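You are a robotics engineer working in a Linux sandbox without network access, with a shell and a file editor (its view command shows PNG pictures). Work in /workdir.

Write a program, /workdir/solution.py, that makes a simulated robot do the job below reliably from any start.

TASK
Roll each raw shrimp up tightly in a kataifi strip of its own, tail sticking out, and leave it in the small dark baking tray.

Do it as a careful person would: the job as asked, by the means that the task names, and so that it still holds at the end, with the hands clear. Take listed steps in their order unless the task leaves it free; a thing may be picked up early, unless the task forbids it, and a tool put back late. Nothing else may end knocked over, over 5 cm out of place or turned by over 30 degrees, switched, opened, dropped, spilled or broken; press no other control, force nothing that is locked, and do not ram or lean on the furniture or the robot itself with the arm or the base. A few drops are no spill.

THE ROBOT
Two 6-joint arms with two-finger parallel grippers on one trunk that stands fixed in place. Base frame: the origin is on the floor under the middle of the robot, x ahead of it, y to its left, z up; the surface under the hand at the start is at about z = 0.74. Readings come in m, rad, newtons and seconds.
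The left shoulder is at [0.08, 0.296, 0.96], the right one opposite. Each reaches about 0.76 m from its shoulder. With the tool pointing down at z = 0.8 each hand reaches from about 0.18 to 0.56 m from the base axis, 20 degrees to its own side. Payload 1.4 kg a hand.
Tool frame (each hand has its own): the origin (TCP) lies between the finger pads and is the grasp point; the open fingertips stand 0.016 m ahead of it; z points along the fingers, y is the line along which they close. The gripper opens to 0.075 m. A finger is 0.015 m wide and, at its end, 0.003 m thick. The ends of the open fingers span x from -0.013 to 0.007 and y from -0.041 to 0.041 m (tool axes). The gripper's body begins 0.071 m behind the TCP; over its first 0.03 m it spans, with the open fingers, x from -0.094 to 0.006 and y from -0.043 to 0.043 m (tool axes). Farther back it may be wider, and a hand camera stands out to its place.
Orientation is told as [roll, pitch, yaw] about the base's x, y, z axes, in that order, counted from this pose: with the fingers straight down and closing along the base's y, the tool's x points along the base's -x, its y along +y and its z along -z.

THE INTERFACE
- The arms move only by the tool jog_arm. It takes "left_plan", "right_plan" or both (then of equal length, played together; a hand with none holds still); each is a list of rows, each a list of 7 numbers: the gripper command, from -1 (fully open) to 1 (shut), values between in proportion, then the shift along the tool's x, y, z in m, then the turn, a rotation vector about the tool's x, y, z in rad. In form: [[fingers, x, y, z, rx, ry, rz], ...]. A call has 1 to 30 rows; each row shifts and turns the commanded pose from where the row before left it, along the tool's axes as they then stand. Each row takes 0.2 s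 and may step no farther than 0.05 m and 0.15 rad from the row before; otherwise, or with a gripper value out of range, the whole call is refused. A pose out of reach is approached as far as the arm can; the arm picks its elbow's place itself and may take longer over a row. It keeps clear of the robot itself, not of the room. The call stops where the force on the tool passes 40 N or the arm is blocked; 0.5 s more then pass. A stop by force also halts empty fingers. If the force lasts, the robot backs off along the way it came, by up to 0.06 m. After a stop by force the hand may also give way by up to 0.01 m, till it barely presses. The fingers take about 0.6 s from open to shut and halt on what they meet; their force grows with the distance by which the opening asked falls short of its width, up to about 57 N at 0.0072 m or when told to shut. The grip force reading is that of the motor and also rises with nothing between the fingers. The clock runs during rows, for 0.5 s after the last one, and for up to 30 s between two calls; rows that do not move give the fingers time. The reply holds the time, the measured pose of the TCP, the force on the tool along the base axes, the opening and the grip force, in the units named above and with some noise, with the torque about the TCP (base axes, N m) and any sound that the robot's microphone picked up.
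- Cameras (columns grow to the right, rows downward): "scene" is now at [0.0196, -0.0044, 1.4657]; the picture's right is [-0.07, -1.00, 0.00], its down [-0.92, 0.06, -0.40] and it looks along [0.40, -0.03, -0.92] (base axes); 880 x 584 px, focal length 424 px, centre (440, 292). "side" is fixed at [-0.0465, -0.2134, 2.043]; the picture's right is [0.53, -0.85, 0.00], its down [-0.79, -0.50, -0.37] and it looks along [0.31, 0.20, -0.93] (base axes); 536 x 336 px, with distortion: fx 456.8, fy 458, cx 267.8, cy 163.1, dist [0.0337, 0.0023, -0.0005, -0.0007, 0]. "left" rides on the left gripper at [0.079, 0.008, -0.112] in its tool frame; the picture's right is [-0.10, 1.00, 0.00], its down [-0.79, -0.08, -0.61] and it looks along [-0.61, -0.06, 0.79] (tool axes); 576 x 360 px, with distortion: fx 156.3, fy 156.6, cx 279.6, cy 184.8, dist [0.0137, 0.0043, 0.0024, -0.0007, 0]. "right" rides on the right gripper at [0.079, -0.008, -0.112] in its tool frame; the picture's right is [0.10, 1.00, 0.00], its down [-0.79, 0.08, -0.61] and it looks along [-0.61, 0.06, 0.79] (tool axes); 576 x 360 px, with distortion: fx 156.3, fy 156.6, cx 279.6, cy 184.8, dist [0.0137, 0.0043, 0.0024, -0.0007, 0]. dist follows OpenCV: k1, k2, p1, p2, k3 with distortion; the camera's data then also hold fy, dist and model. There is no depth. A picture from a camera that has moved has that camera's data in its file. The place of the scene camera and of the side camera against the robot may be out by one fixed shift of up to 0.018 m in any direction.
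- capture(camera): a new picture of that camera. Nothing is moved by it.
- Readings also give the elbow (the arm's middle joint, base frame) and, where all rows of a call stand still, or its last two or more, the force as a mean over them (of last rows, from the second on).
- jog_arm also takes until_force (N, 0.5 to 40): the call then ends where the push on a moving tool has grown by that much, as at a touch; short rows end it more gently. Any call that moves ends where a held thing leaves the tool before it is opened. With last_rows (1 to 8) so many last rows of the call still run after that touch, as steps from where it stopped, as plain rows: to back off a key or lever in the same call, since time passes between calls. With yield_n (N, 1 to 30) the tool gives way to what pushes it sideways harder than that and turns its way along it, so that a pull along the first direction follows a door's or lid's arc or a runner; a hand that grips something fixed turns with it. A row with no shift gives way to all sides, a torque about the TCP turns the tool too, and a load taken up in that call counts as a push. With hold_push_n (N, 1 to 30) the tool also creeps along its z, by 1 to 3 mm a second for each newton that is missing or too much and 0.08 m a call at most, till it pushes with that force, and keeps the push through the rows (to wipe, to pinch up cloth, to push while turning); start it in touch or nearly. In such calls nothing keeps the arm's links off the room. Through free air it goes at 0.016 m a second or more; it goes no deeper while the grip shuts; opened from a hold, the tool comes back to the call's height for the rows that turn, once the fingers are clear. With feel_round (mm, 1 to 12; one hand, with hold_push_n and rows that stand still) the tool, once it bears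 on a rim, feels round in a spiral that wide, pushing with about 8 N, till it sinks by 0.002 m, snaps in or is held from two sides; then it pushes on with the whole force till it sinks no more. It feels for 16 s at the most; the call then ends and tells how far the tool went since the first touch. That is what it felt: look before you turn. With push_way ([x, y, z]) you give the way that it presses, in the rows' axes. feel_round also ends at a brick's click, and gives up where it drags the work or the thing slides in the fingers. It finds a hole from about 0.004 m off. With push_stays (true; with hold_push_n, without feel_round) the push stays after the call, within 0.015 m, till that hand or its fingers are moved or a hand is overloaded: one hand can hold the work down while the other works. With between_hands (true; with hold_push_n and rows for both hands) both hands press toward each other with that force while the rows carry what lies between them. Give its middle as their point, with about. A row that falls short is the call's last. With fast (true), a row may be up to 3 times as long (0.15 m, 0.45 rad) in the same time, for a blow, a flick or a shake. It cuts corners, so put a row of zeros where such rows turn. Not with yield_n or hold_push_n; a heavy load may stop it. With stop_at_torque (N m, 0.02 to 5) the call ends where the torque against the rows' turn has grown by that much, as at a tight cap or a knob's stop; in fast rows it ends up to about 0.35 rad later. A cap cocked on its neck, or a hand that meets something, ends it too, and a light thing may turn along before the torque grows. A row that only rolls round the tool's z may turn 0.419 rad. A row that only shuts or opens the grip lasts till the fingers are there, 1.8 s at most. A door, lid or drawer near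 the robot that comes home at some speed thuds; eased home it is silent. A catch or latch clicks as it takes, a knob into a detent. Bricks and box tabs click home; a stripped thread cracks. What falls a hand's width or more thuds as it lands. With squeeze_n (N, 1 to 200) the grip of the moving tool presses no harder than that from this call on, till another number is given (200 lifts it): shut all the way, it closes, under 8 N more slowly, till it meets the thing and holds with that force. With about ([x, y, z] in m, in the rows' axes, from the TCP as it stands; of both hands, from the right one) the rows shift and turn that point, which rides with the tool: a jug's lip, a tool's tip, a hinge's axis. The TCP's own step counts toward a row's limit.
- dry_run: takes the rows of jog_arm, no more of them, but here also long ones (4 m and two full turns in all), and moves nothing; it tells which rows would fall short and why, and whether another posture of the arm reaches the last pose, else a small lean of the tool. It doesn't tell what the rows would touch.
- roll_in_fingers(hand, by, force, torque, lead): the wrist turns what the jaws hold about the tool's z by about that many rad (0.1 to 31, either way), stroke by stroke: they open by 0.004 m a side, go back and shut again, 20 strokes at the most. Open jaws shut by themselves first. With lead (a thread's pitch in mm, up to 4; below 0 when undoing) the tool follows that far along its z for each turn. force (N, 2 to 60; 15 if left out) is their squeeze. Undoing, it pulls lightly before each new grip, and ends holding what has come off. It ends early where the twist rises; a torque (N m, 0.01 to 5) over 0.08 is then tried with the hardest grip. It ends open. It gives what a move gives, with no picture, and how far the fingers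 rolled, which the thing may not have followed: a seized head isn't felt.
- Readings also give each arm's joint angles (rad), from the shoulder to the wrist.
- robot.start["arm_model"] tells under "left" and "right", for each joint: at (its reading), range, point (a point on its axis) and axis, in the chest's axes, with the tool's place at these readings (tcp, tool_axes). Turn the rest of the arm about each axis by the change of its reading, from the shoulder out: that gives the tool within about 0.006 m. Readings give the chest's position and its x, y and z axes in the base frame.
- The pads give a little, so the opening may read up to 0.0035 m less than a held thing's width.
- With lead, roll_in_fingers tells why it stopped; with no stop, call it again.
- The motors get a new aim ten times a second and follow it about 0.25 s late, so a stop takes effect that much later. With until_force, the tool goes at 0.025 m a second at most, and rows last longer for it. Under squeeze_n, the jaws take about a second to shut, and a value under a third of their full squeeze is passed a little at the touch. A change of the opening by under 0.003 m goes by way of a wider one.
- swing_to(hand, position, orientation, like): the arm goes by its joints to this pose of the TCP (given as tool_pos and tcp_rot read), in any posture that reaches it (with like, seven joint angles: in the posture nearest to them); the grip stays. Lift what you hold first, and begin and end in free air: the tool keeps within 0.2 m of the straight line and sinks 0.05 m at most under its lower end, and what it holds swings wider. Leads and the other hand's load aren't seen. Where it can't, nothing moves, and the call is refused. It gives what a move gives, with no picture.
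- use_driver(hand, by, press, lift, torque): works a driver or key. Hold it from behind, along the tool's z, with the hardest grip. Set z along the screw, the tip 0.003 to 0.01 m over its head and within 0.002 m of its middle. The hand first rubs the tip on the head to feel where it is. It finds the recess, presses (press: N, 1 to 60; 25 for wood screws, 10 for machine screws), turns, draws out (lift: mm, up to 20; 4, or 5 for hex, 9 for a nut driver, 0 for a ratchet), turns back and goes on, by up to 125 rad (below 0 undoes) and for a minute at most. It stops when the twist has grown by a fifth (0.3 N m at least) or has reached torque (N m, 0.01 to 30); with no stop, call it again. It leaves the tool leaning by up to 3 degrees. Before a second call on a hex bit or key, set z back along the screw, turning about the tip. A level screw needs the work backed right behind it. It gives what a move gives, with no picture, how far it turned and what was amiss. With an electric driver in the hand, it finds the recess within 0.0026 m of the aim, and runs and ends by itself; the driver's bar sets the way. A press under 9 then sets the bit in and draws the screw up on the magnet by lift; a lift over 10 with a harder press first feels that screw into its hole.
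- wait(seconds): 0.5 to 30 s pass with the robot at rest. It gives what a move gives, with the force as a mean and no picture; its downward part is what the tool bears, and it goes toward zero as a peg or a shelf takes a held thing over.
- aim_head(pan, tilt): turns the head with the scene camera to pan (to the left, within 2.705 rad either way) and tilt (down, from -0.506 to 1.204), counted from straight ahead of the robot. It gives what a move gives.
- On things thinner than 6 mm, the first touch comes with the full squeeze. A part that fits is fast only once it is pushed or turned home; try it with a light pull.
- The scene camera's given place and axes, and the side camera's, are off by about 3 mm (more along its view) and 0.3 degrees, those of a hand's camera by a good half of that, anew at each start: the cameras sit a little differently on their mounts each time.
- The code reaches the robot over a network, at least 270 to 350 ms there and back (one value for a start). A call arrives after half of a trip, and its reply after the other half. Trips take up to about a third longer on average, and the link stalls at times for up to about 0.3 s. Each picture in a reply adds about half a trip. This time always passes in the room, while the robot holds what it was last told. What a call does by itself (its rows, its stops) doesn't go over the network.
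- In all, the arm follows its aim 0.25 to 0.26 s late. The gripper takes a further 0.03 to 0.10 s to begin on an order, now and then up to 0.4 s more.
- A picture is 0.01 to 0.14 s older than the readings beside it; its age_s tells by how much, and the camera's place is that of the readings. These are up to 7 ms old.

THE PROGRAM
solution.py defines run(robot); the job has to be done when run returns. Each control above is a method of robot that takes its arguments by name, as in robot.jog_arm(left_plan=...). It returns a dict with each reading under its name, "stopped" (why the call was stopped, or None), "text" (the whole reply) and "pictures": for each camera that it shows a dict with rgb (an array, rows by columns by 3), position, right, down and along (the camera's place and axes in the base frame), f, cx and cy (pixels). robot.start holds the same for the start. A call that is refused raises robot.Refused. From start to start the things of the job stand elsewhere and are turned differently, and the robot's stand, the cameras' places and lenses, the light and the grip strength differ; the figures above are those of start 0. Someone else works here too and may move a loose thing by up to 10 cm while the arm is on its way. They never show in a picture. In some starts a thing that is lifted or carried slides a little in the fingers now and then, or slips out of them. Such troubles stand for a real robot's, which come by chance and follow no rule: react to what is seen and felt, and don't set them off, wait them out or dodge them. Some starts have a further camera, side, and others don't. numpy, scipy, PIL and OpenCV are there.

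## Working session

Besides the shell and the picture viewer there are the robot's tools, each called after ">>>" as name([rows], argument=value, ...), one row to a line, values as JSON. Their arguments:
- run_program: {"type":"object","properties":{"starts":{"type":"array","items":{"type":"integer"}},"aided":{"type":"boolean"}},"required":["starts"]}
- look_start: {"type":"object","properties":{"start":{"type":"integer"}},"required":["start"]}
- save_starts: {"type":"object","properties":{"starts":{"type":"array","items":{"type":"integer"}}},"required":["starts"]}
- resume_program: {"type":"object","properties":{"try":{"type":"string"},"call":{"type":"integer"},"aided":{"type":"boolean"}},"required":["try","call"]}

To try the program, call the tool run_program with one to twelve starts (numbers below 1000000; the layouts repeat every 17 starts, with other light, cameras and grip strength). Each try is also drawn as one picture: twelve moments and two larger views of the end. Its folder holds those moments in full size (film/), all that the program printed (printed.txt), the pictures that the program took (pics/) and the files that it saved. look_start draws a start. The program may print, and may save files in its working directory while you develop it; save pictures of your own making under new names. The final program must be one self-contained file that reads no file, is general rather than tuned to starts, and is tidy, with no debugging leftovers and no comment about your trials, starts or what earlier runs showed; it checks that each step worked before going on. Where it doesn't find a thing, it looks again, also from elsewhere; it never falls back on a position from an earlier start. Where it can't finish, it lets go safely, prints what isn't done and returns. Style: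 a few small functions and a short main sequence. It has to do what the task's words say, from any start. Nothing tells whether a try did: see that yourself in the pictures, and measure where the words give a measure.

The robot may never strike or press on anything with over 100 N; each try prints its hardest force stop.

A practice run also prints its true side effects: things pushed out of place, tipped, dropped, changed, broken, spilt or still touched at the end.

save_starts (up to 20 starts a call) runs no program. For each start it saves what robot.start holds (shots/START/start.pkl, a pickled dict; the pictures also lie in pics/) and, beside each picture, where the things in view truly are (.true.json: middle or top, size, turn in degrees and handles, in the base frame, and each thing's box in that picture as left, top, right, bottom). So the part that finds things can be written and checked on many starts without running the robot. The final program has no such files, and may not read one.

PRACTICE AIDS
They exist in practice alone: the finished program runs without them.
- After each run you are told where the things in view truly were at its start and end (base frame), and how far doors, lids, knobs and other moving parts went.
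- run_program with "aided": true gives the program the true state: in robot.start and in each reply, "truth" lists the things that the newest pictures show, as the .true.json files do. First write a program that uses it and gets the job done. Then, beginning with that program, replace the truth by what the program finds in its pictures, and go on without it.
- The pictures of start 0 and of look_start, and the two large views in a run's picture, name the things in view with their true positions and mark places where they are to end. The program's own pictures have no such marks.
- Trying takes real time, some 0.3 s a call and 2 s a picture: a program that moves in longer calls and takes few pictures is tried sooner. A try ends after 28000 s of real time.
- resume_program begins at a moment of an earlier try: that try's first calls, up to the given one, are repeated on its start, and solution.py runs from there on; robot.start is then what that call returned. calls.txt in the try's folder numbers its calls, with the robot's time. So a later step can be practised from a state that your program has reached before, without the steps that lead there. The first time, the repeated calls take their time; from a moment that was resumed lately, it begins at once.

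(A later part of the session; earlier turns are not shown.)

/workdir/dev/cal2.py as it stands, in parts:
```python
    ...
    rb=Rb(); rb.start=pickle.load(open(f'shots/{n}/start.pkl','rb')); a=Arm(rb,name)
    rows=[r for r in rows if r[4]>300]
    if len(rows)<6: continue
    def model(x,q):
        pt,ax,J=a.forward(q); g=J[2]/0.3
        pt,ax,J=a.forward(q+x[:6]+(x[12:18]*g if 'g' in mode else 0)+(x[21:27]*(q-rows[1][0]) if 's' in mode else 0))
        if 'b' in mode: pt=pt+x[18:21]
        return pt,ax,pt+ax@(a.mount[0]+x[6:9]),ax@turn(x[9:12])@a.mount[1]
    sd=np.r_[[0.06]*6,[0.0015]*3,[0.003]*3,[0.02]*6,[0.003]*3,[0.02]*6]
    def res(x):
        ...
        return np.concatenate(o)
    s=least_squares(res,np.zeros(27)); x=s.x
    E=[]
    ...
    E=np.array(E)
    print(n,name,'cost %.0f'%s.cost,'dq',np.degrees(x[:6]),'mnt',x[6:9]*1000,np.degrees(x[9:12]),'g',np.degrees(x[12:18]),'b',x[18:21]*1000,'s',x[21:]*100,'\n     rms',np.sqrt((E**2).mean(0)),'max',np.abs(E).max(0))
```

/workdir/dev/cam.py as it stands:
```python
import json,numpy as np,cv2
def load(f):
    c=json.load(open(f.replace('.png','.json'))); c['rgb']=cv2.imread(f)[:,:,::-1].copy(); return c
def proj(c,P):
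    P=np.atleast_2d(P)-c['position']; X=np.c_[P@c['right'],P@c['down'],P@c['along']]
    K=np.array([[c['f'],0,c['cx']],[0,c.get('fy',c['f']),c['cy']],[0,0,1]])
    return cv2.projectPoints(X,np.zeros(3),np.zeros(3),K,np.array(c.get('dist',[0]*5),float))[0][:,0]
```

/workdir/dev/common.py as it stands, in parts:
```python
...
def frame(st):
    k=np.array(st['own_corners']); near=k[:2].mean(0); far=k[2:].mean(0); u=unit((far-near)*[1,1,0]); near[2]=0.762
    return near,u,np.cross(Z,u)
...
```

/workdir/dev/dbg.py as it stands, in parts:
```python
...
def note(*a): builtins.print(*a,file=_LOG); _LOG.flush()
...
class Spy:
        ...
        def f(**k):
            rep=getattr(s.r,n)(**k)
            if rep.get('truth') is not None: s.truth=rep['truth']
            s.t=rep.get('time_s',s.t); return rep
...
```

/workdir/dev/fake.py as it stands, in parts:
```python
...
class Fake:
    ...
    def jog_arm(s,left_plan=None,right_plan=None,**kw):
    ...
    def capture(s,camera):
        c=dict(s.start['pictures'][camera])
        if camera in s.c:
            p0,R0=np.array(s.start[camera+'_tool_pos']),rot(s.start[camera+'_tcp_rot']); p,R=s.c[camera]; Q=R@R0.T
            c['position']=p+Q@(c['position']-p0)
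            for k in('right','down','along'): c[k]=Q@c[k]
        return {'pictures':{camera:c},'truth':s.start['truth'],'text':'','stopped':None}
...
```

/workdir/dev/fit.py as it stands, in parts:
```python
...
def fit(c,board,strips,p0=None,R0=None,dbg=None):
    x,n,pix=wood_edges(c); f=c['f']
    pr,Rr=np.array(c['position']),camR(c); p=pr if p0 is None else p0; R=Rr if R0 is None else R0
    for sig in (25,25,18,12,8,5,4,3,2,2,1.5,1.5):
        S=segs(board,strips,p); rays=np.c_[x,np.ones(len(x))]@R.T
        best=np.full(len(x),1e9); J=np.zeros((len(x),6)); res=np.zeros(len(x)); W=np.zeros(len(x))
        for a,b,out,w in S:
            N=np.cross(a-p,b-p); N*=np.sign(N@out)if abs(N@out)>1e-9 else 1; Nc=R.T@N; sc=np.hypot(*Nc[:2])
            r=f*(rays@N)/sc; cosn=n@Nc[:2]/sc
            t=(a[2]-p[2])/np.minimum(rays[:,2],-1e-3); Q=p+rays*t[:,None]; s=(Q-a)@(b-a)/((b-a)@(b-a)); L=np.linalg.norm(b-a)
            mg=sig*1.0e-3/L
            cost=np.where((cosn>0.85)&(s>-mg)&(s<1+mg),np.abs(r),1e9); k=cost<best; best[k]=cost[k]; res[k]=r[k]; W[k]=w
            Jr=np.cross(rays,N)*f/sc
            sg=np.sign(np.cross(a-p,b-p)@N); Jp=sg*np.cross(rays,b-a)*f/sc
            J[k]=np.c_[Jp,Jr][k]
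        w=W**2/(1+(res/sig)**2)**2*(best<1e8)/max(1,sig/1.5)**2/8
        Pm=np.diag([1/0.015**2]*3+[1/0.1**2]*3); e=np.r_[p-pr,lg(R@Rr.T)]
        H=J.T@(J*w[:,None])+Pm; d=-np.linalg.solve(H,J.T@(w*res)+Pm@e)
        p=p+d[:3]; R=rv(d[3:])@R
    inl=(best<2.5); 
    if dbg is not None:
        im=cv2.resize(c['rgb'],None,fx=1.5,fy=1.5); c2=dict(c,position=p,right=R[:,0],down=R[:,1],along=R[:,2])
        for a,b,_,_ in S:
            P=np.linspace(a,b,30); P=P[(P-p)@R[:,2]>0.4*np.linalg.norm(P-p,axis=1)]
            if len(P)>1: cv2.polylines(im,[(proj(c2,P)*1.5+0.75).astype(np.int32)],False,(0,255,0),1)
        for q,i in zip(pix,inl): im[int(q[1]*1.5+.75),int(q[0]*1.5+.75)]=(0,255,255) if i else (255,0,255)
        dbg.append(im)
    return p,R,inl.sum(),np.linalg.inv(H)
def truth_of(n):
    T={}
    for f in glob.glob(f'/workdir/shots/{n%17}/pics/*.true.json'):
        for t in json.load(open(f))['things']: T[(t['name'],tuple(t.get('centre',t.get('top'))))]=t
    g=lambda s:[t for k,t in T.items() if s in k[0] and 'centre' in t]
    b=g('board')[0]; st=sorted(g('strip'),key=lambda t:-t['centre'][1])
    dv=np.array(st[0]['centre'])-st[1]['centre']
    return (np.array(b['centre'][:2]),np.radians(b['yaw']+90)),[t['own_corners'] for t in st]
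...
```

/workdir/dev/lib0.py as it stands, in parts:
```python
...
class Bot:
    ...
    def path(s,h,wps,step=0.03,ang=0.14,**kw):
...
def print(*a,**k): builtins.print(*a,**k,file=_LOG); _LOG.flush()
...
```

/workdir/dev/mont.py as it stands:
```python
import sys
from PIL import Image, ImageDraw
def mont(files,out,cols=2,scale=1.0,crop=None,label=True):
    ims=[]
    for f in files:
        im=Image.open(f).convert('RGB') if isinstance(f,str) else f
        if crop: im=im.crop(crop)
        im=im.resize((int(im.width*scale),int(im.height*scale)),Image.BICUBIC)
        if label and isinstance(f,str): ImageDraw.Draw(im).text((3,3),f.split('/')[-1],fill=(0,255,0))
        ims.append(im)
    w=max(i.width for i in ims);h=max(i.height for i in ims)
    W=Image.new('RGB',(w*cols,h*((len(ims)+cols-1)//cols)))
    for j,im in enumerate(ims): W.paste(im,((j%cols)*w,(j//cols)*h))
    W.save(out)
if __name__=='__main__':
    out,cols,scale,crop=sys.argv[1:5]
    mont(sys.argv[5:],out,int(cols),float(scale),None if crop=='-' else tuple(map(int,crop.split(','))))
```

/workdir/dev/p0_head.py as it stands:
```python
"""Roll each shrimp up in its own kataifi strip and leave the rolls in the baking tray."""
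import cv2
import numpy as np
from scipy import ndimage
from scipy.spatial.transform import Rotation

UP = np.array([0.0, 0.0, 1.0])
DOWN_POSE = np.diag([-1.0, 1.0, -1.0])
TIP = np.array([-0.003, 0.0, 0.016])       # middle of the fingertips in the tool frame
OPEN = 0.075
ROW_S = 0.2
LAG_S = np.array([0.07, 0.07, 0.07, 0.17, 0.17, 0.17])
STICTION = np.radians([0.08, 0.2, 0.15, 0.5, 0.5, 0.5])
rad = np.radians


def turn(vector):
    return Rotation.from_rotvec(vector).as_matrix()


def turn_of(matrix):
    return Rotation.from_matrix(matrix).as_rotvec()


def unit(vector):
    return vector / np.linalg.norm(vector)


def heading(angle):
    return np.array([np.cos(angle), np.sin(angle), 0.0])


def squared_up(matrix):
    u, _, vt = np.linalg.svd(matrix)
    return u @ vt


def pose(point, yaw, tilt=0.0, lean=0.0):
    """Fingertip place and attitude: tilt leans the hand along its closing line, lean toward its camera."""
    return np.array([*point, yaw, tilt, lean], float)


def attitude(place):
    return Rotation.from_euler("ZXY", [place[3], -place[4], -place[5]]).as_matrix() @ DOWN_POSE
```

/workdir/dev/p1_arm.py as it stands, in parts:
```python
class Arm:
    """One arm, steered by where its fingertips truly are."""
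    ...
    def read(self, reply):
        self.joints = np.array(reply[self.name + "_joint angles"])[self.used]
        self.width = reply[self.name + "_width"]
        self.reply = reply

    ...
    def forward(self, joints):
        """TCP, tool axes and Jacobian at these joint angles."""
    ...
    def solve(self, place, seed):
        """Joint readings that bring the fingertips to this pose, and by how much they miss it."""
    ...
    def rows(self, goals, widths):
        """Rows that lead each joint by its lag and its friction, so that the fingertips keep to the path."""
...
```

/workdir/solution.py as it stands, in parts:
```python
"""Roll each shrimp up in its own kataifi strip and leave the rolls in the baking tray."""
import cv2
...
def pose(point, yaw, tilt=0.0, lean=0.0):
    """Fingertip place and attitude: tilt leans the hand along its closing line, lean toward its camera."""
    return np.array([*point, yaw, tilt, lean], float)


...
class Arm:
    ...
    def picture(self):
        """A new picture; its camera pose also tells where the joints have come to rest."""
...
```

```bash
cd /workdir; python3 - <<'EOF'
s=open('dev/cal2.py').read()
s=s.replace("[0.003]*3,[0.02]*6]","[0.02]*3,[0.02]*6,[0.01]*6]").replace("np.zeros(27)","np.zeros(33)").replace("x[21:]*100","x[21:27]*100,'k',np.degrees(x[27:])")
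s=s.replace("    rows=[r for r in rows if r[4]>300]","    SG={tuple(r[0]):np.clip((r[0]-(rows[i-1][0] if i else r[0]))/0.01,-1,1) for i,r in enumerate(rows)}\n    rows=[r for r in rows if r[4]>300]")
s=s.replace("if 's' in mode else 0))","if 's' in mode else 0)+(x[27:]*SG[tuple(q)] if 'k' in mode else 0))")
open('dev/cal2.py','w').write(s)
EOF
for m in b bk bgk; do echo == $m; python3 dev/cal2.py $m | sed -E 's/-0\. /0. /g; s/-0\.\]/0.]/g; s/ +/ /g; s/\[ /[/g; s/[gsk] \[0. 0. 0. 0. 0. 0.\]//g; s/b \[0. 0. 0.\]//' | paste - - | cut -c1-260; done
```

```text
== b
2 left cost 137 dq [-0.5 0. -0.5 -0.7 0.9 -4.2] mnt [-0.8 -0.2 -3.5] [0.5 -0.4 0. ]  b [-7.4 -4. -4.2]   	 rms [1.4 1.3 0.8 0.3 0.3 0.3] max [2.6 2.7 1.8 0.5 0.5 0.6]
2 right cost 110 dq [0.1 -1.4 -0.2 0.4 1.4 -1.1] mnt [1.3 3.4 -4.9] [0.3 -0.5 -0.1]  b [-1.6 0.4 -9.9]   	 rms [1.1 0.9 1.5 0.2 0.4 0.3] max [2.5 1.4 2.4 0.3 0.7 0.5]
7 left cost 45 dq [-0.4 -0.7 0.2 5. 1.2 -1.5] mnt [-1.6 -0.4 -4. ] [0.1 -0.1 0. ]  b [16. 0.9 -11.8]   	 rms [0.8 0.7 1.1 0.2 0.3 0.3] max [1.3 1.3 1.6 0.3 0.5 0.8]
7 right cost 89 dq [-1.1 -0.9 0.2 1.7 0.1 0.4] mnt [1.1 1.7 -4.4] [0. -0.4 0. ]  b [3. 4.2 -7. ]   	 rms [1. 1.1 0.9 0.2 0.4 0.2] max [2.4 2.3 1.8 0.3 0.8 0.4]
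10 left cost 105 dq [0. 0.1 1.5 1.7 -0.8 1.4] mnt [-1. 0.2 -3.7] [-0.1 -0.1 0. ]  b [16.8 4.9 -2.7]   	 rms [2. 0.7 0.7 0.5 0.4 0.3] max [3.9 1.2 1.4 0.8 0.7 0.4]
10 right cost 200 dq [0. -1.3 1.4 1.7 -0.8 -0.8] mnt [-3.8 -1.4 -1.7] [0.2 0. 0. ]  b [13. -1.9 -6.7]   	 rms [1.8 1.2 1. 0.3 0.5 0.3] max [4.5 2.3 1.8 0.5 0.8 0.7]
13 left cost 229 dq [-0.6 0.4 -0.4 -5.6 0.2 0.9] mnt [-1.5 -1.1 -7. ] [-0.3 -0.6 0. ]  b [-23.2 0.2 0. ]   	 rms [1.2 1.2 1.3 0.2 0.4 0.2] max [2.3 2.2 2.8 0.3 0.8 0.3]
13 right cost 76 dq [-0.1 -0.1 0.3 4.4 -0.9 2.2] mnt [-3.2 4.9 -6.7] [0.1 0. -0.1]  b [21.2 -7.3 -9.5]   	 rms [3.3 0.8 0.8 0.3 1.2 0.3] max [6.4 1.8 1.2 0.6 2.5 0.7]
15 left cost 139 dq [0.8 -0.3 1.1 2.9 3.3 1.4] mnt [0.1 -1.2 -2.7] [0.1 -0.4 0. ]  b [16.7 -2.7 -1.4]   	 rms [1.2 0.9 0.7 0.4 0.3 0.3] max [3. 2. 1.2 0.6 0.6 0.5]
15 right cost 84 dq [-1.4 0.1 0.3 3.6 -2.5 1. ] mnt [-1. 0.4 -3. ] [0.1 -0.4 0. ]  b [17. -1.3 -2.8]   	 rms [1.3 0.9 0.9 0.1 0.4 0.2] max [3.4 1.8 1.7 0.3 0.7 0.3]
== bk
2 left cost 119 dq [-0.7 -0.5 -0.6 -0.3 0.8 -4.4] mnt [-1.2 -0.7 -5.1] [0.5 -0.3 0. ]  b [-7.4 -5. -9.7]  k [-0.1 0.1 0. 0. 0.1 0. ] 	 rms [1.3 1.3 1. 0.4 0.3 0.3] max [2.1 2.5 1.8 0.7 0.5 0.7]
2 right cost 65 dq [0.4 -1.8 -0.9 0.9 1.4 -0.8] mnt [0.2 2.2 -5.6] [0.1 -0.2 -0.1]  b [-5.2 -3.3 -16.3]  k [0. 0. -0.1 -0.3 0.3 -0.2] 	 rms [0.7 0.6 1.5 0.2 0.4 0.3] max [1.2 1.5 2.5 0.3 0.8 0.6]
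7 left cost 38 dq [-0.5 -1. 0.4 5.2 1.3 -1.6] mnt [-0.7 -1. -3.9] [0.1 -0.2 0. ]  b [15.7 -1.5 -12.9]  k [0. 0. 0.1 0. 0. 0. ] 	 rms [0.9 0.7 1.2 0.2 0.4 0.3] max [1.4 1.3 1.8 0.4 0.6 0.8]
7 right cost 53 dq [-0.8 -0.9 -0.5 2.1 0. 0.7] mnt [0.4 1.1 -4.6] [0. -0.2 0. ]  b [0.6 0.9 -9.9]  k [0.1 -0.1 -0.1 -0.3 0.3 0.1] 	 rms [1.2 0.9 0.9 0.2 0.4 0.2] max [3.2 1.8 1.8 0.4 0.9 0.6]
10 left cost 67 dq [-0.8 0.7 0.6 2.2 -0.9 0.7] mnt [0. -0.6 -5.4] [-0.1 -0.2 0. ]  b [12.9 2.4 -3.5]  k [-0.2 0.1 0. 0. -0.1 -0.1] 	 rms [1.8 0.4 0.6 0.4 0.4 0.3] max [3.5 0.8 1.3 0.7 0.7 0.4]
10 right cost 163 dq [-0.3 -1. 0.8 2.2 -0.9 -1. ] mnt [-2.5 -0.4 -2.6] [0.4 0. 0. ]  b [11.1 -0.9 -8. ]  k [-0.2 0.1 -0.1 -0.3 -0.1 0. ] 	 rms [1.6 1.1 0.9 0.3 0.5 0.3] max [3.7 2.1 2.1 0.4 0.8 0.8]
13 left cost 120 dq [-0.2 0.1 -1. -5.3 0.3 1.3] mnt [-0.4 -2.1 -9.4] [-0.3 -0.5 0.1]  b [-24.9 1.9 -5.5]  k [-0.2 0.1 -0.1 -0.2 0. -0.4] 	 rms [1.6 0.9 1.5 0.3 0.7 0.2] max [2.8 1.5 2.9 0.4 1.3 0.3]
13 right cost 62 dq [-0.2 -0.3 0. 4.6 -1. 2.1] mnt [-3.7 3.8 -6. ] [0.1 0.1 -0.1]  b [19.2 -8.3 -10.8]  k [0. 0. 0. -0.1 -0.1 -0.1] 	 rms [3.2 0.9 0.7 0.3 1.2 0.3] max [6.2 2.2 1.2 0.6 2.3 0.6]
15 left cost 73 dq [0.2 0.2 -0.1 3.7 3.1 0.8] mnt [1.7 -1.5 -5.8] [-0.1 -0.6 0. ]  b [12.9 -6.3 -4.5]  k [-0.3 0. -0.1 -0.2 -0.1 0. ] 	 rms [0.8 0.5 0.5 0.3 0.3 0.2] max [2.1 1. 1. 0.5 0.7 0.6]
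15 right cost 53 dq [-1.2 0. -0.3 4.1 -2.6 1.2] mnt [-1.7 -0.3 -3.5] [0.2 -0.2 0. ]  b [15.3 -4.4 -6.2]  k [0. 0. -0.1 -0.2 0.3 0.1] 	 rms [1. 0.7 0.7 0.2 0.3 0.3] max [2.6 1.1 1.5 0.3 0.5 0.5]
== bgk
2 left cost 63 dq [-0.5 0.1 -3. -0.9 0.8 -4.2] mnt [-0.5 0.3 -0.3] [0.2 0. 0. ] g [0. 0.2 -3.3 1.6 -2.5 2.3] b [-9.3 -3.8 -1.3]  k [-0.1 0.1 0.1 0. 0. 0. ] 	 rms [1.2 0.7 0.8 0.2 0.3 0.2] max [2.3 1.5 1.2 0.4 0.6 0.4]
2 right cost 38 dq [0.1 -3.6 -0.7 1. 1.2 -1.1] mnt [0.3 -0.1 -1.4] [0.1 0. 0. ] g [0. -1.2 0.1 -1.4 -2.1 0. ] b [-8. -2.3 -13.5]  k [-0.1 0.1 -0.1 -0.2 0. -0.2] 	 rms [0.7 0.6 0.8 0.2 0.2 0.3] max [1.7 1.6 1.8 0.4 0.4 0.5]
7 left cost 30 dq [-0.6 1. -1.2 4.5 1.3 -1.6] mnt [0.7 -0.9 -0.7] [0. -0.1 0. ] g [0. 0.9 -1.6 0.6 -1.4 0.5] b [13.5 -1.4 -4.9]  k [0. 0. 0.1 0.1 0. -0.1] 	 rms [1.1 0.5 1.2 0.2 0.4 0.3] max [1.5 1.1 1.6 0.3 0.5 0.6]
7 right cost 35 dq [-1.1 -3.1 0.8 2.2 0. 0.4] mnt [1. -0.7 -0.9] [0.1 -0.1 0. ] g [0. -1.1 0.6 -1.3 -2.5 -0.7] b [0.2 3.7 -8.7]  k [0. 0. -0.1 -0.2 0.2 0. ] 	 rms [1.4 0.9 0.7 0.2 0.4 0.2] max [3.8 2. 1.6 0.5 1.1 0.4]
10 left cost 58 dq [-1.3 0.1 1.2 1.6 -0.8 0.3] mnt [0.6 -0.4 -2.7] [-0.1 -0.2 0. ] g [0. -0.1 -0.5 0.4 -1.9 2.1] b [11.6 -1.9 0.2]  k [-0.3 0.1 0. -0.1 -0.2 0. ] 	 rms [1.8 0.4 0.7 0.3 0.5 0.3] max [3.1 0.8 1.5 0.7 0.7 0.4]
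10 right cost 134 dq [-1.1 -3.8 3. 2. -0.7 -1.7] mnt [-0.3 -2.4 1.2] [0.6 0. 0.1] g [0. -0.9 0.4 -0.7 -4.1 0.1] b [11.1 8.2 -6. ]  k [-0.2 0.1 -0.2 -0.4 -0.1 0. ] 	 rms [1.6 1.1 1.3 0.4 0.6 0.3] max [2.4 2. 2.5 0.5 1.1 0.5]
13 left cost 84 dq [-0.1 1. -1.8 -6.1 0. 1.6] mnt [1.9 -2.8 -4.3] [-0.3 -0.1 0.1] g [0. 0.4 -0.9 -0.5 -1.6 1.9] b [-27.5 3.3 3.1]  k [-0.3 0.1 -0.1 -0.2 -0.1 -0.3] 	 rms [2. 1. 1.2 0.4 0.7 0.2] max [3.1 1.5 2.3 0.7 1. 0.3]
13 right cost 39 dq [-0.7 -0.8 0.8 4.4 -0.7 1.6] mnt [-1.9 2.7 -0.2] [0.1 0.1 -0.1] g [0. 0.1 0. -0.8 -3. -0.4] b [14.8 -3.1 -6.6]  k [0. 0. 0. -0.1 0. -0.2] 	 rms [2.4 1. 1.1 0.3 0.9 0.3] max [4.7 2.4 1.7 0.7 1.6 0.5]
15 left cost 55 dq [-0.2 1.7 -1.3 2.9 2.9 0.6] mnt [2.2 -0.9 -1.5] [-0.1 -0.3 0. ] g [0. 0.6 -1.4 0.1 -1.8 1.8] b [9.1 -6.9 4.6]  k [-0.3 0. -0.1 -0.1 -0.2 0.1] 	 rms [0.8 0.5 0.9 0.2 0.4 0.2] max [1.9 0.9 2.2 0.4 0.9 0.4]
15 right cost 33 dq [-1.5 -1.9 0.2 4.1 -2.7 1. ] mnt [-1.3 -1.1 0.1] [0.1 0. 0. ] g [0. -1. 0.3 -1.3 -2.1 1.3] b [13.3 -2.7 -4.9]  k [-0.1 0. -0.1 -0.2 0.1 0. ] 	 rms [0.9 0.6 0.6 0.2 0.3 0.2] max [1.6 1.2 1.3 0.4 0.5 0.4]
```

```bash
cd /workdir; cat > dev/cal3.py <<'EOF'
import sys,pickle,numpy as np; sys.path.insert(0,'/workdir/dev')
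from scipy.optimize import least_squares
exec(open('/workdir/dev/p0_head.py').read()); exec(open('/workdir/dev/p1_arm.py').read())
np.set_printoptions(precision=1,suppress=True,linewidth=200)
class Rb: pass
D=pickle.load(open('/tmp/cal1.pkl','rb'))
A=[]
for (n,name),rows in D.items():
    rb=Rb(); rb.start=pickle.load(open(f'shots/{n}/start.pkl','rb')); a=Arm(rb,name); R_=[]
    for i,(q,p,R,C,ni,w,pic) in enumerate(rows):
        if ni<300: continue
        I=np.linalg.inv(C)-np.diag([1/0.015**2]*3+[1/0.1**2]*3)
        R_.append((q,p,R,np.linalg.cholesky(I+1e-6*np.eye(6)).T,np.clip((q-(rows[i-1][0] if i else q))/0.01,-1,1),a.forward(q)[2][2]/0.3))
    A.append((n,name,a,R_))
def model(a,x,s,r):
    q=r[0]; pt,ax,J=a.forward(q+x[:6]+s[:6]*r[5]+s[6:12]*r[4]); pt=pt+x[6:9]
    return pt,ax,pt+ax@(a.mount[0]+x[9:12]+s[12:15]),ax@turn(x[12:15])@a.mount[1]
sd=np.r_[[0.012]*3,[0.06]*3,[0.02]*3,[0.0017]*3,[0.003]*3]
for mode in sys.argv[1:]:
    ss=np.r_[[0.03 if 'g' in mode else 1e-6]*6,[0.01 if 'k' in mode else 1e-6]*6,[0.01 if 'm' in mode else 1e-6]*3]
    def res1(x,s,a,rows):
        o=[x/sd]
        for r in rows:
            _,_,pm,Rm=model(a,x,s,r); o.append(r[3]@np.r_[pm-r[1],turn_of(Rm@r[2].T)])
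        return np.concatenate(o)
    z=np.zeros(15+15*len(A))
    for it in range(4):
        H=np.zeros((len(z),len(z))); g=np.zeros(len(z)); H[:15,:15]=np.diag(1/ss**2); g[:15]=z[:15]/ss**2; cost=0
        for i,(n,name,a,rows) in enumerate(A):
            ix=np.r_[np.arange(15),15+15*i+np.arange(15)]; v=z[ix]; f=lambda v:res1(v[15:],v[:15],a,rows); r0=f(v)
            J=np.array([(f(v+1e-6*e)-r0)/1e-6 for e in np.eye(30)]).T; H[np.ix_(ix,ix)]+=J.T@J; g[ix]+=J.T@r0; cost+=r0@r0/2
        z-=np.linalg.solve(H,g)
    s=z[:15]; E=[]
    for i,(n,name,a,rows) in enumerate(A):
        x=z[15+15*i:30+15*i]
        for r in rows:
            pt,ax,pm,Rm=model(a,x,s,r); tip=pt+ax@TIP; tm=r[1]+r[2]@Rm.T@(tip-pm); E.append(np.r_[(tm-tip)*1000,np.degrees(turn_of(r[2]@Rm.T))])
        if mode==sys.argv[-1]: print('   ',n,name,np.degrees(x[:6]),x[6:9]*1000,x[9:12]*1000)
    print(mode,'cost %.0f'%cost,'g',np.degrees(s[:6]),'k',np.degrees(s[6:12])*10,'m',s[12:]*1000,'rms',np.sqrt((np.array(E)**2).mean(0)))
EOF
python3 dev/cal3.py x m g k gk gkm
```

```text
x cost 1215 g [ 0. -0. -0. -0. -0.  0.] k [-0. -0.  0. -0.  0. -0.] m [-0.  0. -0.] rms [1.7 1.  1.  0.3 0.5 0.3]
m cost 1177 g [ 0. -0. -0. -0. -0.  0.] k [-0.  0.  0. -0.  0. -0.] m [-0.8  1.  -4.7] rms [1.8 1.  1.  0.3 0.6 0.3]
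g cost 1022 g [ 0.   0.1 -0.3 -1.1 -2.   4.4] k [-0.  0.  0. -0.  0. -0.] m [0. 0. 0.] rms [1.5 1.  0.9 0.3 0.5 0.3]
k cost 978 g [ 0. -0. -0. -0. -0.  0.] k [-1.3  0.3 -0.6 -1.3 -0.  -1. ] m [-0.  0. -0.] rms [1.5 0.8 0.9 0.3 0.5 0.3]
gk cost 783 g [ 0.  -0.1 -0.5 -0.8 -2.3  3.6] k [-1.6  0.4 -0.4 -0.9 -0.4 -0.4] m [ 0.  0. -0.] rms [1.5 0.9 0.9 0.3 0.5 0.3]
    2 left [-0.4 -0.2 -1.1 -0.6  0.8 -4. ] [-8.5 -3.2 -3.7] [-0.  -0.2 -1.1]
    2 right [-0.  -1.2 -0.9  0.2  1.3 -1. ] [-5.3  0.4 -6. ] [ 2.2  2.  -0.5]
    7 left [-0.7 -1.  -0.2  4.9  1.  -1.6] [ 12.3   0.2 -10.4] [-1.3  0.8 -0.6]
    7 right [-1.2 -0.8 -0.6  1.6 -0.   0.5] [-0.7  4.4 -3.7] [ 2.   0.5 -0.1]
    10 left [-0.4  0.4  0.6  1.6 -1.   1.2] [13.5  4.6  2.9] [ 0.4 -0.8  0.9]
    10 right [-0.2 -1.   0.7  1.4 -1.1 -0.8] [10.3 -2.4 -1. ] [-2.2 -1.8  3.1]
    13 left [-0.4 -0.  -0.9 -5.9 -0.   1.4] [-27.    1.7   2.7] [ 0.8 -1.6 -1.8]
    13 right [-0.6 -0.3 -0.5  4.4 -0.9  1.9] [16.3 -6.4 -7.5] [-2.6  3.8 -2.4]
    15 left [ 0.4 -0.3  0.2  2.8  3.1  1.2] [11.8 -4.2  1.1] [ 1.1 -1.4  1.2]
    15 right [-1.5 -0.1 -0.4  3.6 -2.6  1.1] [13.4 -1.9 -1.4] [-0.5 -1.2  1.2]
gkm cost 781 g [ 0.  -0.1 -0.5 -0.7 -2.2  3.6] k [-1.7  0.4 -0.4 -0.9 -0.5 -0.3] m [ 0.2  1.  -1.3] rms [1.4 0.8 0.9 0.3 0.5 0.3]
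```

```bash
cd /workdir; cat > dev/p0_head.py <<'EOF'
"""Roll each shrimp up in its own kataifi strip and leave the rolls in the baking tray."""
import cv2
import numpy as np
from scipy import ndimage
from scipy.spatial.transform import Rotation

rad = np.radians
UP = np.array([0.0, 0.0, 1.0])
DOWN_POSE = np.diag([-1.0, 1.0, -1.0])
TIP = np.array([-0.003, 0.0, 0.016])       # middle of the fingertips in the tool frame
OPEN = 0.075
WRIST_LAG = np.array([0, 0, 0, 0.45, 0.45, 0.45])          # in rows, behind the big joints
STICTION = rad([0.08, 0.2, 0.15, 0.5, 0.5, 0.5])
ERROR_SPREAD = np.repeat([0.012, 0.06, 0.02, 0.002, 0.003], 3)   # big joints, wrist, base, camera place, camera turn

COUNTER_Z, BOARD_Z = 0.740, 0.762
BOARD_SIZE = np.array([0.26, 0.30])
STRIP_LENGTH, STRIP_WIDTH, STRIP_THICK = 0.23, 0.038, 0.002


# ---------------------------------------------------------------- geometry

def turn(vector):
    return Rotation.from_rotvec(vector).as_matrix()


def turn_of(matrix):
    return Rotation.from_matrix(matrix).as_rotvec()


def unit(vector):
    return vector / np.linalg.norm(vector, axis=-1, keepdims=True)


def heading(angle):
    return np.array([np.cos(angle), np.sin(angle), 0.0])


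def wrapped(angle, period=2 * np.pi):
    return (angle + period / 2) % period - period / 2


def squared_up(matrix):
    u, _, vt = np.linalg.svd(matrix)
    return u @ vt


def pose(point, yaw, tilt=0.0, lean=0.0):
    """Fingertip place and attitude: tilt leans the hand along its closing line, lean toward its camera."""
    return np.array([*point, yaw, tilt, lean], float)


def attitude(place):
    return Rotation.from_euler("ZXY", [place[3], -place[4], -place[5]]).as_matrix() @ DOWN_POSE


class Frame:
    """A level frame: a point, and a heading along which its first axis runs."""

    def __init__(self, point, yaw):
        self.point, self.yaw = np.array(point, float), float(yaw)
        self.axes = turn(UP * yaw)

    def at(self, along=0.0, across=0.0, up=0.0):
        return self.point + self.axes @ [along, across, up]

    def local(self, points):
        return (points - self.point) @ self.axes


class View:
    """A picture with the place and the lens of its camera."""

    def __init__(self, picture):
        self.rgb = np.asarray(picture["rgb"], np.float32)
        self.position = np.array(picture["position"], float)
        self.axes = squared_up(np.array([picture["right"], picture["down"], picture["along"]], float).T)
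        self.lens = np.array([[picture["f"], 0, picture["cx"]], [0, picture.get("fy", picture["f"]), picture["cy"]],
                              [0, 0, 1]], float)
        self.distortion = np.array(picture.get("dist", np.zeros(5)), float)

    def pixels(self, points):
        x, y, z = np.moveaxis((points - self.position) @ self.axes, -1, 0)
        x, y = (np.clip(v / np.maximum(z, 1e-4), -3, 3) for v in (x, y))
        k1, k2, p1, p2, k3 = self.distortion
        r2 = x * x + y * y
        gain = 1 + r2 * (k1 + r2 * (k2 + r2 * k3))
        x, y = x * gain + 2 * p1 * x * y + p2 * (r2 + 2 * x * x), y * gain + p1 * (r2 + 2 * y * y) + 2 * p2 * x * y
        return np.stack([x, y], -1) * self.lens.diagonal()[:2] + self.lens[:2, 2]

    def rays(self, pixels):
        """Directions through these pixels, in the camera's own axes."""
        flat = cv2.undistortPoints(np.float64(pixels).reshape(-1, 1, 2), self.lens, self.distortion)[:, 0]
        return np.c_[flat, np.ones(len(flat))]

    def colours(self, points):
        """Colours seen at a grid of points; black outside the picture."""
        return cv2.remap(self.rgb, self.pixels(points).astype(np.float32), None, cv2.INTER_LINEAR)


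def grid(frame, along, across, cell):
    """Points of a level grid in this frame, between the given bounds."""
    a, b = np.meshgrid(np.arange(*along, cell), np.arange(*across, cell), indexing="ij")
    return frame.point + a[..., None] * frame.axes[:, 0] + b[..., None] * frame.axes[:, 1]


def redness(rgb):
    return np.log((rgb[..., 0] + 4) / (rgb[..., 1] + 4))


def board_corners(board, margin=0.0):
    return np.array([board.at(*(BOARD_SIZE / 2 + margin) * signs) for signs in ((-1, -1), (1, -1), (1, 1), (-1, 1))])


def board_outline(view, board):
    """Rays through the outline of the wooden board, in the camera's axes."""
    rgb = cv2.GaussianBlur(cv2.resize(view.rgb, None, fx=2, fy=2), (0, 0), 2.0)
    pixels = np.stack(np.meshgrid(np.arange(rgb.shape[1]), np.arange(rgb.shape[0])), -1) / 2 - 0.25
    rays = view.rays(pixels[::4, ::4]) @ view.axes.T
    hits = view.position + rays * ((BOARD_Z - view.position[2]) / np.minimum(rays[:, 2:], -1e-3))
    beyond = (np.abs(board.local(hits)[:, :2]) - BOARD_SIZE / 2).max(1).reshape(pixels[::4, ::4].shape[:2])
    beyond, red, bright = cv2.resize(beyond, rgb.shape[1::-1]), redness(rgb), rgb.mean(2)
    inside, outside = red[(beyond < -0.02) & (bright > 25)], red[(beyond > 0.02) & (beyond < 0.1) & (bright > 45)]
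    if min(inside.size, outside.size) < 2000:
        return np.zeros((0, 3))
    wood = (red > 0.45 * np.percentile(inside, 70) + 0.55 * np.median(outside)) & (bright > 18) & (beyond < 0.09)
    labels, _ = ndimage.label(ndimage.binary_opening(wood, np.ones((7, 7))))
    sizes = np.bincount(labels[beyond < 0], minlength=labels.max() + 1)
    wood = (sizes[labels] > 1500) & (labels > 0)
    rim = wood & ~ndimage.binary_erosion(wood, border_value=1)
    if rim.sum() < 200:
        return np.zeros((0, 3))
    rays = view.rays(pixels[rim])
    hull = cv2.convexHull(np.float32(rays[:, :2]))
    depth = np.array([cv2.pointPolygonTest(hull, (x, y), True) for x, y in rays[:, :2]])
    lit = ndimage.minimum_filter(bright, 9)[rim] > 15
    return unit(rays[(depth < 0.025) & lit][::3])


def outline_misses(position, rays, board):
    """For each ray, the angle by which it passes the nearest side of the board as seen from this position."""
    corners, misses = board_corners(board), []
    for start, end in zip(corners, np.roll(corners, -1, 0)):
        outward = np.cross(end - start, UP)
        drop = UP * (BOARD_Z - COUNTER_Z) * ((position - start) @ outward > 0)
        misses.append(rays @ unit(np.cross(end - drop - position, start - drop - position)))
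    return np.array(misses)[np.abs(misses).argmin(0), np.arange(len(rays))]


def robust_fit(misses, values, spread, scales):
    """The values that make most misses small; spread tells how far from zero each is expected."""
    for scale in scales:
        now = misses(values)
        slopes = np.array([misses(values + 1e-6 * e) - now for e in np.eye(len(values))]).T / 1e-6
        weights = (np.abs(slopes).max(1) < 1e3) / (1 + (now / scale) ** 2) ** 2 / (4 * scale) ** 2
        values = values - np.linalg.solve(slopes.T @ (slopes * weights[:, None]) + np.diag(spread ** -2.0),
                                          slopes.T @ (weights * now) + values / spread ** 2)
    return values


EOF
cat > dev/p1_arm.py <<'EOF'
# ---------------------------------------------------------------- the arms

class Arm:
    """One arm, steered by where its fingertips truly are."""

    def __init__(self, robot, name):
        self.robot, self.name = robot, name
        self.side = 1 if name == "left" else -1
        model, chest = robot.start["arm_model"][name], np.array(robot.start["chest position"])
        self.used = np.linalg.norm(model["axis"], axis=1) > 0.5
        self.zero, self.limits, self.axes = (np.array(model[k])[self.used] for k in ("at", "range", "axis"))
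        self.pivots = np.array(model["point"])[self.used] + chest
        self.tool = np.array(model["tcp"]) + chest, squared_up(np.array(model["tool_axes"]).T)
        self.error = np.zeros(15)          # true minus read, in the order of ERROR_SPREAD
        self.sightings = []                # joint angles, with the board's outline as seen from there
        self.sag = np.zeros(6)             # commanded minus reached joint angles
        self.opening = OPEN
        self.read(robot.start)
        self.restart()
        view, (point, axes) = View(robot.start["pictures"][name]), self.aim
        self.mount = axes.T @ (view.position - point), axes.T @ view.axes

    def read(self, reply):
        self.reply, self.width = reply, reply[self.name + "_width"]
        axes = Rotation.from_euler("xyz", reply[self.name + "_tcp_rot"]).as_matrix() @ DOWN_POSE
        self.joints = self.inverse(reply[self.name + "_tool_pos"], axes,
                                   np.array(reply[self.name + "_joint angles"])[self.used], 0)[0]

    def restart(self):
        """Go on from the measured pose, which a stop makes the commanded one."""
        self.aim = self.forward(self.joints)[:2]
        self.goal, self.going = self.joints, np.zeros(6)
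        self.place = self.true_place(self.joints)

    def forward(self, joints):
        """TCP, tool axes and Jacobian at these joint angles."""
        axes, shift, hinges, pivots = np.eye(3), np.zeros(3), [], []
        for axis, pivot, step in zip(self.axes, self.pivots, turn(unit(self.axes) * (joints - self.zero)[:, None])):
            hinges.append(axes @ axis)
            pivots.append(axes @ pivot + shift)
            axes = axes @ step
            shift = pivots[-1] - axes @ pivot
        point = axes @ self.tool[0] + shift
        return point, axes @ self.tool[1], np.c_[np.cross(hinges, point - pivots), hinges].T

    def inverse(self, point, axes, joints, margin):
        """Joint angles for a TCP pose, this far inside their limits, and by how much they miss it."""
        weight = np.repeat([1.0, 0.2], 3)
        for _ in range(30):
            here, turned, jacobian = self.forward(joints)
            miss = weight * np.r_[point - here, turn_of(axes @ turned.T)]
            if np.linalg.norm(miss) < 1e-5:
                break
            jacobian = jacobian * weight[:, None]
            step = np.linalg.solve(jacobian.T @ jacobian + 1e-5 * np.eye(6), jacobian.T @ miss)
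            joints = joints + step * min(1.0, 0.3 / np.abs(step).max())
            if margin:
                joints = np.clip(joints, self.limits[:, 0] + margin, self.limits[:, 1] - margin)
                joints[2] = max(joints[2], LEAST_ELBOW)
        return joints, np.linalg.norm(miss)

    def solve(self, place, seed):
        """Joint readings that bring the fingertips to this pose, and by how much they miss it."""
        axes, offset = attitude(place), self.error[:6]
        joints, miss = self.inverse(place[:3] - axes @ TIP - self.error[6:9], axes, seed + offset, 0.12)
        return joints - offset, miss

    def reaches(self, *places):
        seed = np.array([0.0, 0.6, 1.5, 0.9, 1.5, 0.0])
        return all(self.solve(place, seed)[1] < 5e-4 for place in places)

    def true_tool(self, joints, error):
        point, axes, _ = self.forward(joints + error[:6])
        return point + error[6:9], axes

    def true_camera(self, joints, error):
        point, axes = self.true_tool(joints, error)
        return point + axes @ (self.mount[0] + error[9:12]), axes @ turn(error[12:]) @ self.mount[1]

    def true_place(self, joints):
        point, axes = self.true_tool(joints, self.error)
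        yaw, tilt, lean = Rotation.from_matrix(axes @ DOWN_POSE).as_euler("ZXY")
        expected = joints[5] - self.side * joints[0]
        return pose(point + axes @ TIP, expected + wrapped(yaw - expected), -tilt, -lean)

    def plan(self, places, openings, step, swing):
        """Joint goals and openings, one for each row, along straight legs through these poses."""
        goals, widths, last, width = [self.goal], [self.opening], self.place, self.opening
        for place, opening in zip(places, openings):
            leg = place - last
            count = int(np.ceil(max(np.linalg.norm(leg[:3]) / step, np.linalg.norm(leg[3:]) / swing, 1e-9)))
            for share in np.arange(1, count + 1) / count:
                goals.append(self.solve(last + share * leg, goals[-1])[0])
                widths.append(width + share * (opening - width) if opening and width else opening)
            last, width = place, opening
        return np.array(goals), widths

    def rows(self, goals, widths):
        """Smoothed rows that lead each joint by its lag and friction, so that the fingertips keep to the path."""
        goals = np.vstack([goals[:1], goals, goals[-1:], goals[-1:]])
        speeds = (goals[2:] - goals[:-2]) / 2
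        rows = []
        for goal, speed, width in zip((goals[2:] + 4 * goals[1:-1] + goals[:-2]) / 6, speeds, widths + widths[-1:]):
            self.going = np.clip(self.going + speed / STICTION, -1, 1)
            point, axes, _ = self.forward(goal + WRIST_LAG * speed + STICTION * self.going + self.sag)
            shift, swing = self.aim[1].T @ (point - self.aim[0]), turn_of(self.aim[1].T @ axes)
            parts = int(max(np.linalg.norm(shift) / 0.049, np.linalg.norm(swing) / 0.148)) + 1
            for part in range(parts):
                piece = turn(swing * part / parts).T @ shift / parts
                rows.append([float(1 - 2 * width / OPEN), *map(float, piece), *map(float, swing / parts)])
            self.aim = point, axes
        return rows

    def play(self, rows, **options):
        self.read(self.robot.jog_arm(**{self.name + "_plan": rows}, **options))
        if self.reply["stopped"] or "short" in self.reply["text"]:
            note("STOP", self.name, self.reply["stopped"], [l for l in self.reply["text"].split("\n") if "short" in l])
            self.restart()
            return False
        return True

    def move(self, *places, opening=None, step=0.03, swing=0.1, free=True):
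        """Move through the poses; an opening of 0 keeps the grip shut. True if nothing stopped the move."""
        openings = np.broadcast_to(self.opening if opening is None else opening, len(places))
        goals, widths = self.plan(places, openings, step, swing)
        self.goal, self.place, self.opening = goals[-1], places[-1], float(openings[-1])
        first = 0
        while first < len(goals) - 1:
            count, before = 28, (self.aim, self.going)
            while len(rows := self.rows(goals[first:first + count + 1], widths[first:first + count + 1])) > 30:
                count, (self.aim, self.going) = count - 1, before
            if not self.play(rows):
                return False
            first += count
        if free:
            self.sag += 0.25 * np.clip(self.goal - self.joints, -0.02, 0.02)
        return True

    def grip(self, opening, force=200):
        """Set the opening; 0 shuts with this force. Returns the width reached."""
        self.opening = opening
        self.play([[1 - 2 * opening / OPEN] + [0.0] * 6] * 2, squeeze_n=force)
        return self.width

    def look(self):
        """A new view from the hand's camera, put at the place where that camera truly is."""
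        view = View(self.robot.capture(camera=self.name)["pictures"][self.name])
        axes = view.axes @ self.mount[1].T
        self.joints = self.inverse(view.position - axes @ self.mount[0], axes, self.joints, 0)[0]
        view.position, view.axes = self.true_camera(self.joints, self.error)
        return view

    def learn_from(self, view, board):
        """Refit the arm's errors to all sightings of the board. Returns the share of the outline that fits."""
        self.sightings.append((self.joints, board_outline(view, board)))

        def misses(error):
            cameras = [(*self.true_camera(joints, error), rays) for joints, rays in self.sightings]
            return np.concatenate([outline_misses(point, rays @ axes.T, board) for point, axes, rays in cameras])

        self.error = robust_fit(misses, self.error, ERROR_SPREAD, np.geomspace(0.1, 0.006, 14))
        self.place = self.true_place(self.goal)
        view.position, view.axes = self.true_camera(self.joints, self.error)
        return np.sum(np.abs(misses(self.error)) < 0.012) / (100 + sum(len(rays) for _, rays in self.sightings))


EOF
sed -i 's/^STICTION.*/&\nLEAST_ELBOW = rad(28)/' dev/p0_head.py
cat > dev/cal4.py <<'EOF'
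import sys,pickle,time,numpy as np; sys.path.insert(0,'/workdir/dev')
from mont import mont; from PIL import Image
exec(open('/workdir/dev/p0_head.py').read()); exec(open('/workdir/dev/p1_arm.py').read())
np.set_printoptions(precision=1,suppress=True,linewidth=200)
from fit import truth_of
class Rb: pass
D=pickle.load(open('/tmp/cal1.pkl','rb')); ims=[]
for (n,name),rows in D.items():
    rb=Rb(); rb.start=pickle.load(open(f'shots/{n}/start.pkl','rb')); a=Arm(rb,name); (bc,by),_=truth_of(n); board=Frame([*bc,BOARD_Z],by)
    t=time.time(); sh=[]
    for r in rows[:4]:
        v=View(r[6]); ax=v.axes@a.mount[1].T; a.joints=a.inverse(v.position-ax@a.mount[0],ax,r[0],0)[0]; v.position,v.axes=a.true_camera(a.joints,a.error); sh.append(a.learn_from(v,board))
    t=time.time()-t; E=[]
    for i,r in enumerate(rows):
        v=View(r[6]); ax=v.axes@a.mount[1].T; q=a.inverse(v.position-ax@a.mount[0],ax,r[0],0)[0]; v.position,v.axes=pm,Rm=a.true_camera(q,a.error)
        if r[4]>300:
            tip=a.true_place(q)[:3]; E.append((r[1]+r[2]@Rm.T@(tip-pm)-tip)*1000)
        if name=='left' and n in(13,15) and i in(0,2,len(rows)-1):
            im=r[6]['rgb'].copy(); k=board_corners(board)
            for j in range(4): cv2.polylines(im,[v.pixels(np.linspace(k[j],k[j-1],30)).astype(np.int32)],False,(0,255,0),1)
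            ry=board_outline(v,board); px=v.pixels(v.position+ry@v.axes.T).round().astype(int); im[px[:,1].clip(0,359),px[:,0].clip(0,575)]=(255,0,255)
            for tt in [d for d in pickle.load(open(f'runs/013_start{n}/data.pkl','rb')) if d[0]=='left'][i][3]:
                if 'raw' in tt['name']:
                    f=Frame(tt['centre'],rad(tt['yaw'])); cv2.polylines(im,[v.pixels(np.array([f.at(-.0475),f.at(.0475)])).astype(np.int32)],False,(0,255,255),1)
            ims.append(Image.fromarray(im))
    E=np.array(E); print(n,name,'%.1fs'%t,np.round(sh,2)*10,np.degrees(a.error[:6]),a.error[6:12]*1000,'mean',E.mean(0),'sd',E.std(0))
mont(ims,'v/a.png',3,0.9)
EOF
python3 dev/cal4.py | sed -E 's/ +/ /g'
```

```text
2 left 0.9s [7.5 8.6 8.9 9.1] [ 0.3085 0.0014 0.078 -1.2457 0.8686 -3.477 ] [-2.46 1.0641 0.1405 -0.3981 -1.1519 -1.4288] mean [-1.0734 -0.2675 0.2632] sd [1.468 1.6408 0.8107]
2 right 0.9s [7.8 8.6 8.9 8.8] [-0.3281 -0.8729 0.4153 -0.3997 0.8147 -1.1548] [-0.1563 -1.4117 0.9706 -0.6926 1.7263 -2.8441] mean [-2.194 1.6195 -3.4981] sd [1.1869 1.0043 0.9522]
7 left 0.9s [7.6 8.7 8.9 9. ] [-0.1164 0.0916 0.6868 3.9689 0.9205 -1.2553] [18.5756 2.8513 0.144 -0.4339 -0.7629 -1.6701] mean [-0.3204 -0.829 -1.3276] sd [0.9067 0.8248 1.25 ]
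7 right 0.9s [8. 8.7 9. 9. ] [-0.5326 -0.4442 0.3912 1.4028 -0.3718 0.9917] [ 5.9992 -3.0041 1.4193 -0.578 1.0004 -2.5101] mean [-0.6439 1.1458 -2.9701] sd [0.8956 1.3026 0.9537]
10 left 0.9s [7.4 8.1 8.3 8.5] [-0.6594 0.1465 0.9393 2.2243 -1.304 0.5325] [15.4642 4.4505 -1.6569 -0.3678 0.3151 -1.2713] mean [-2.8012 -0.8668 0.0123] sd [1.8443 0.952 0.8414]
10 right 0.9s [7.2 8.1 8.4 8.3] [-0.307 -0.4706 0.188 1.7954 -0.7141 -1.2012] [ 8.2449 -0.3798 -6.7511 -0.6019 0.2321 -2.3004] mean [-0.6219 -0.2367 -0.5956] sd [1.4403 1.555 0.7809]
13 left 0.9s [7.4 8.6 8.8 8.8] [-0.6712 -0.2318 0.6555 -6.1866 0.1619 1.2098] [-20.3561 -3.5049 6.522 -0.833 -0.2736 -3.3972] mean [-0.7954 1.2313 -0.7403] sd [1.2857 1.5854 1.1016]
13 right 1.0s [7.6 8.4 7.9 7.4] [-0.3997 -0.0006 0.6038 3.8419 -0.9244 1.7055] [14.601 -5.0852 0.0843 -0.3674 0.6185 -1.4736] mean [-2.0792 1.5665 -3.0514] sd [1.1859 1.0075 2.2632]
15 left 0.9s [7.8 8.7 8.8 8.9] [-0.3198 -0.05 0.6268 3.0304 2.7792 0.2008] [10.4894 -6.6566 2.3527 -0.4325 -0.6416 -1.6047] mean [-0.5822 -1.2529 -1.9569] sd [0.9043 1.1365 0.6843]
15 right 0.9s [7.7 8.6 8.7 8.6] [-0.7699 -0.0298 0.6364 3.178 -2.9551 1.9778] [21.4432 -7.4356 1.8389 -0.4541 0.6726 -1.8605] mean [-1.4654 1.9112 -2.6152] sd [0.9734 0.9842 1.1062]
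```

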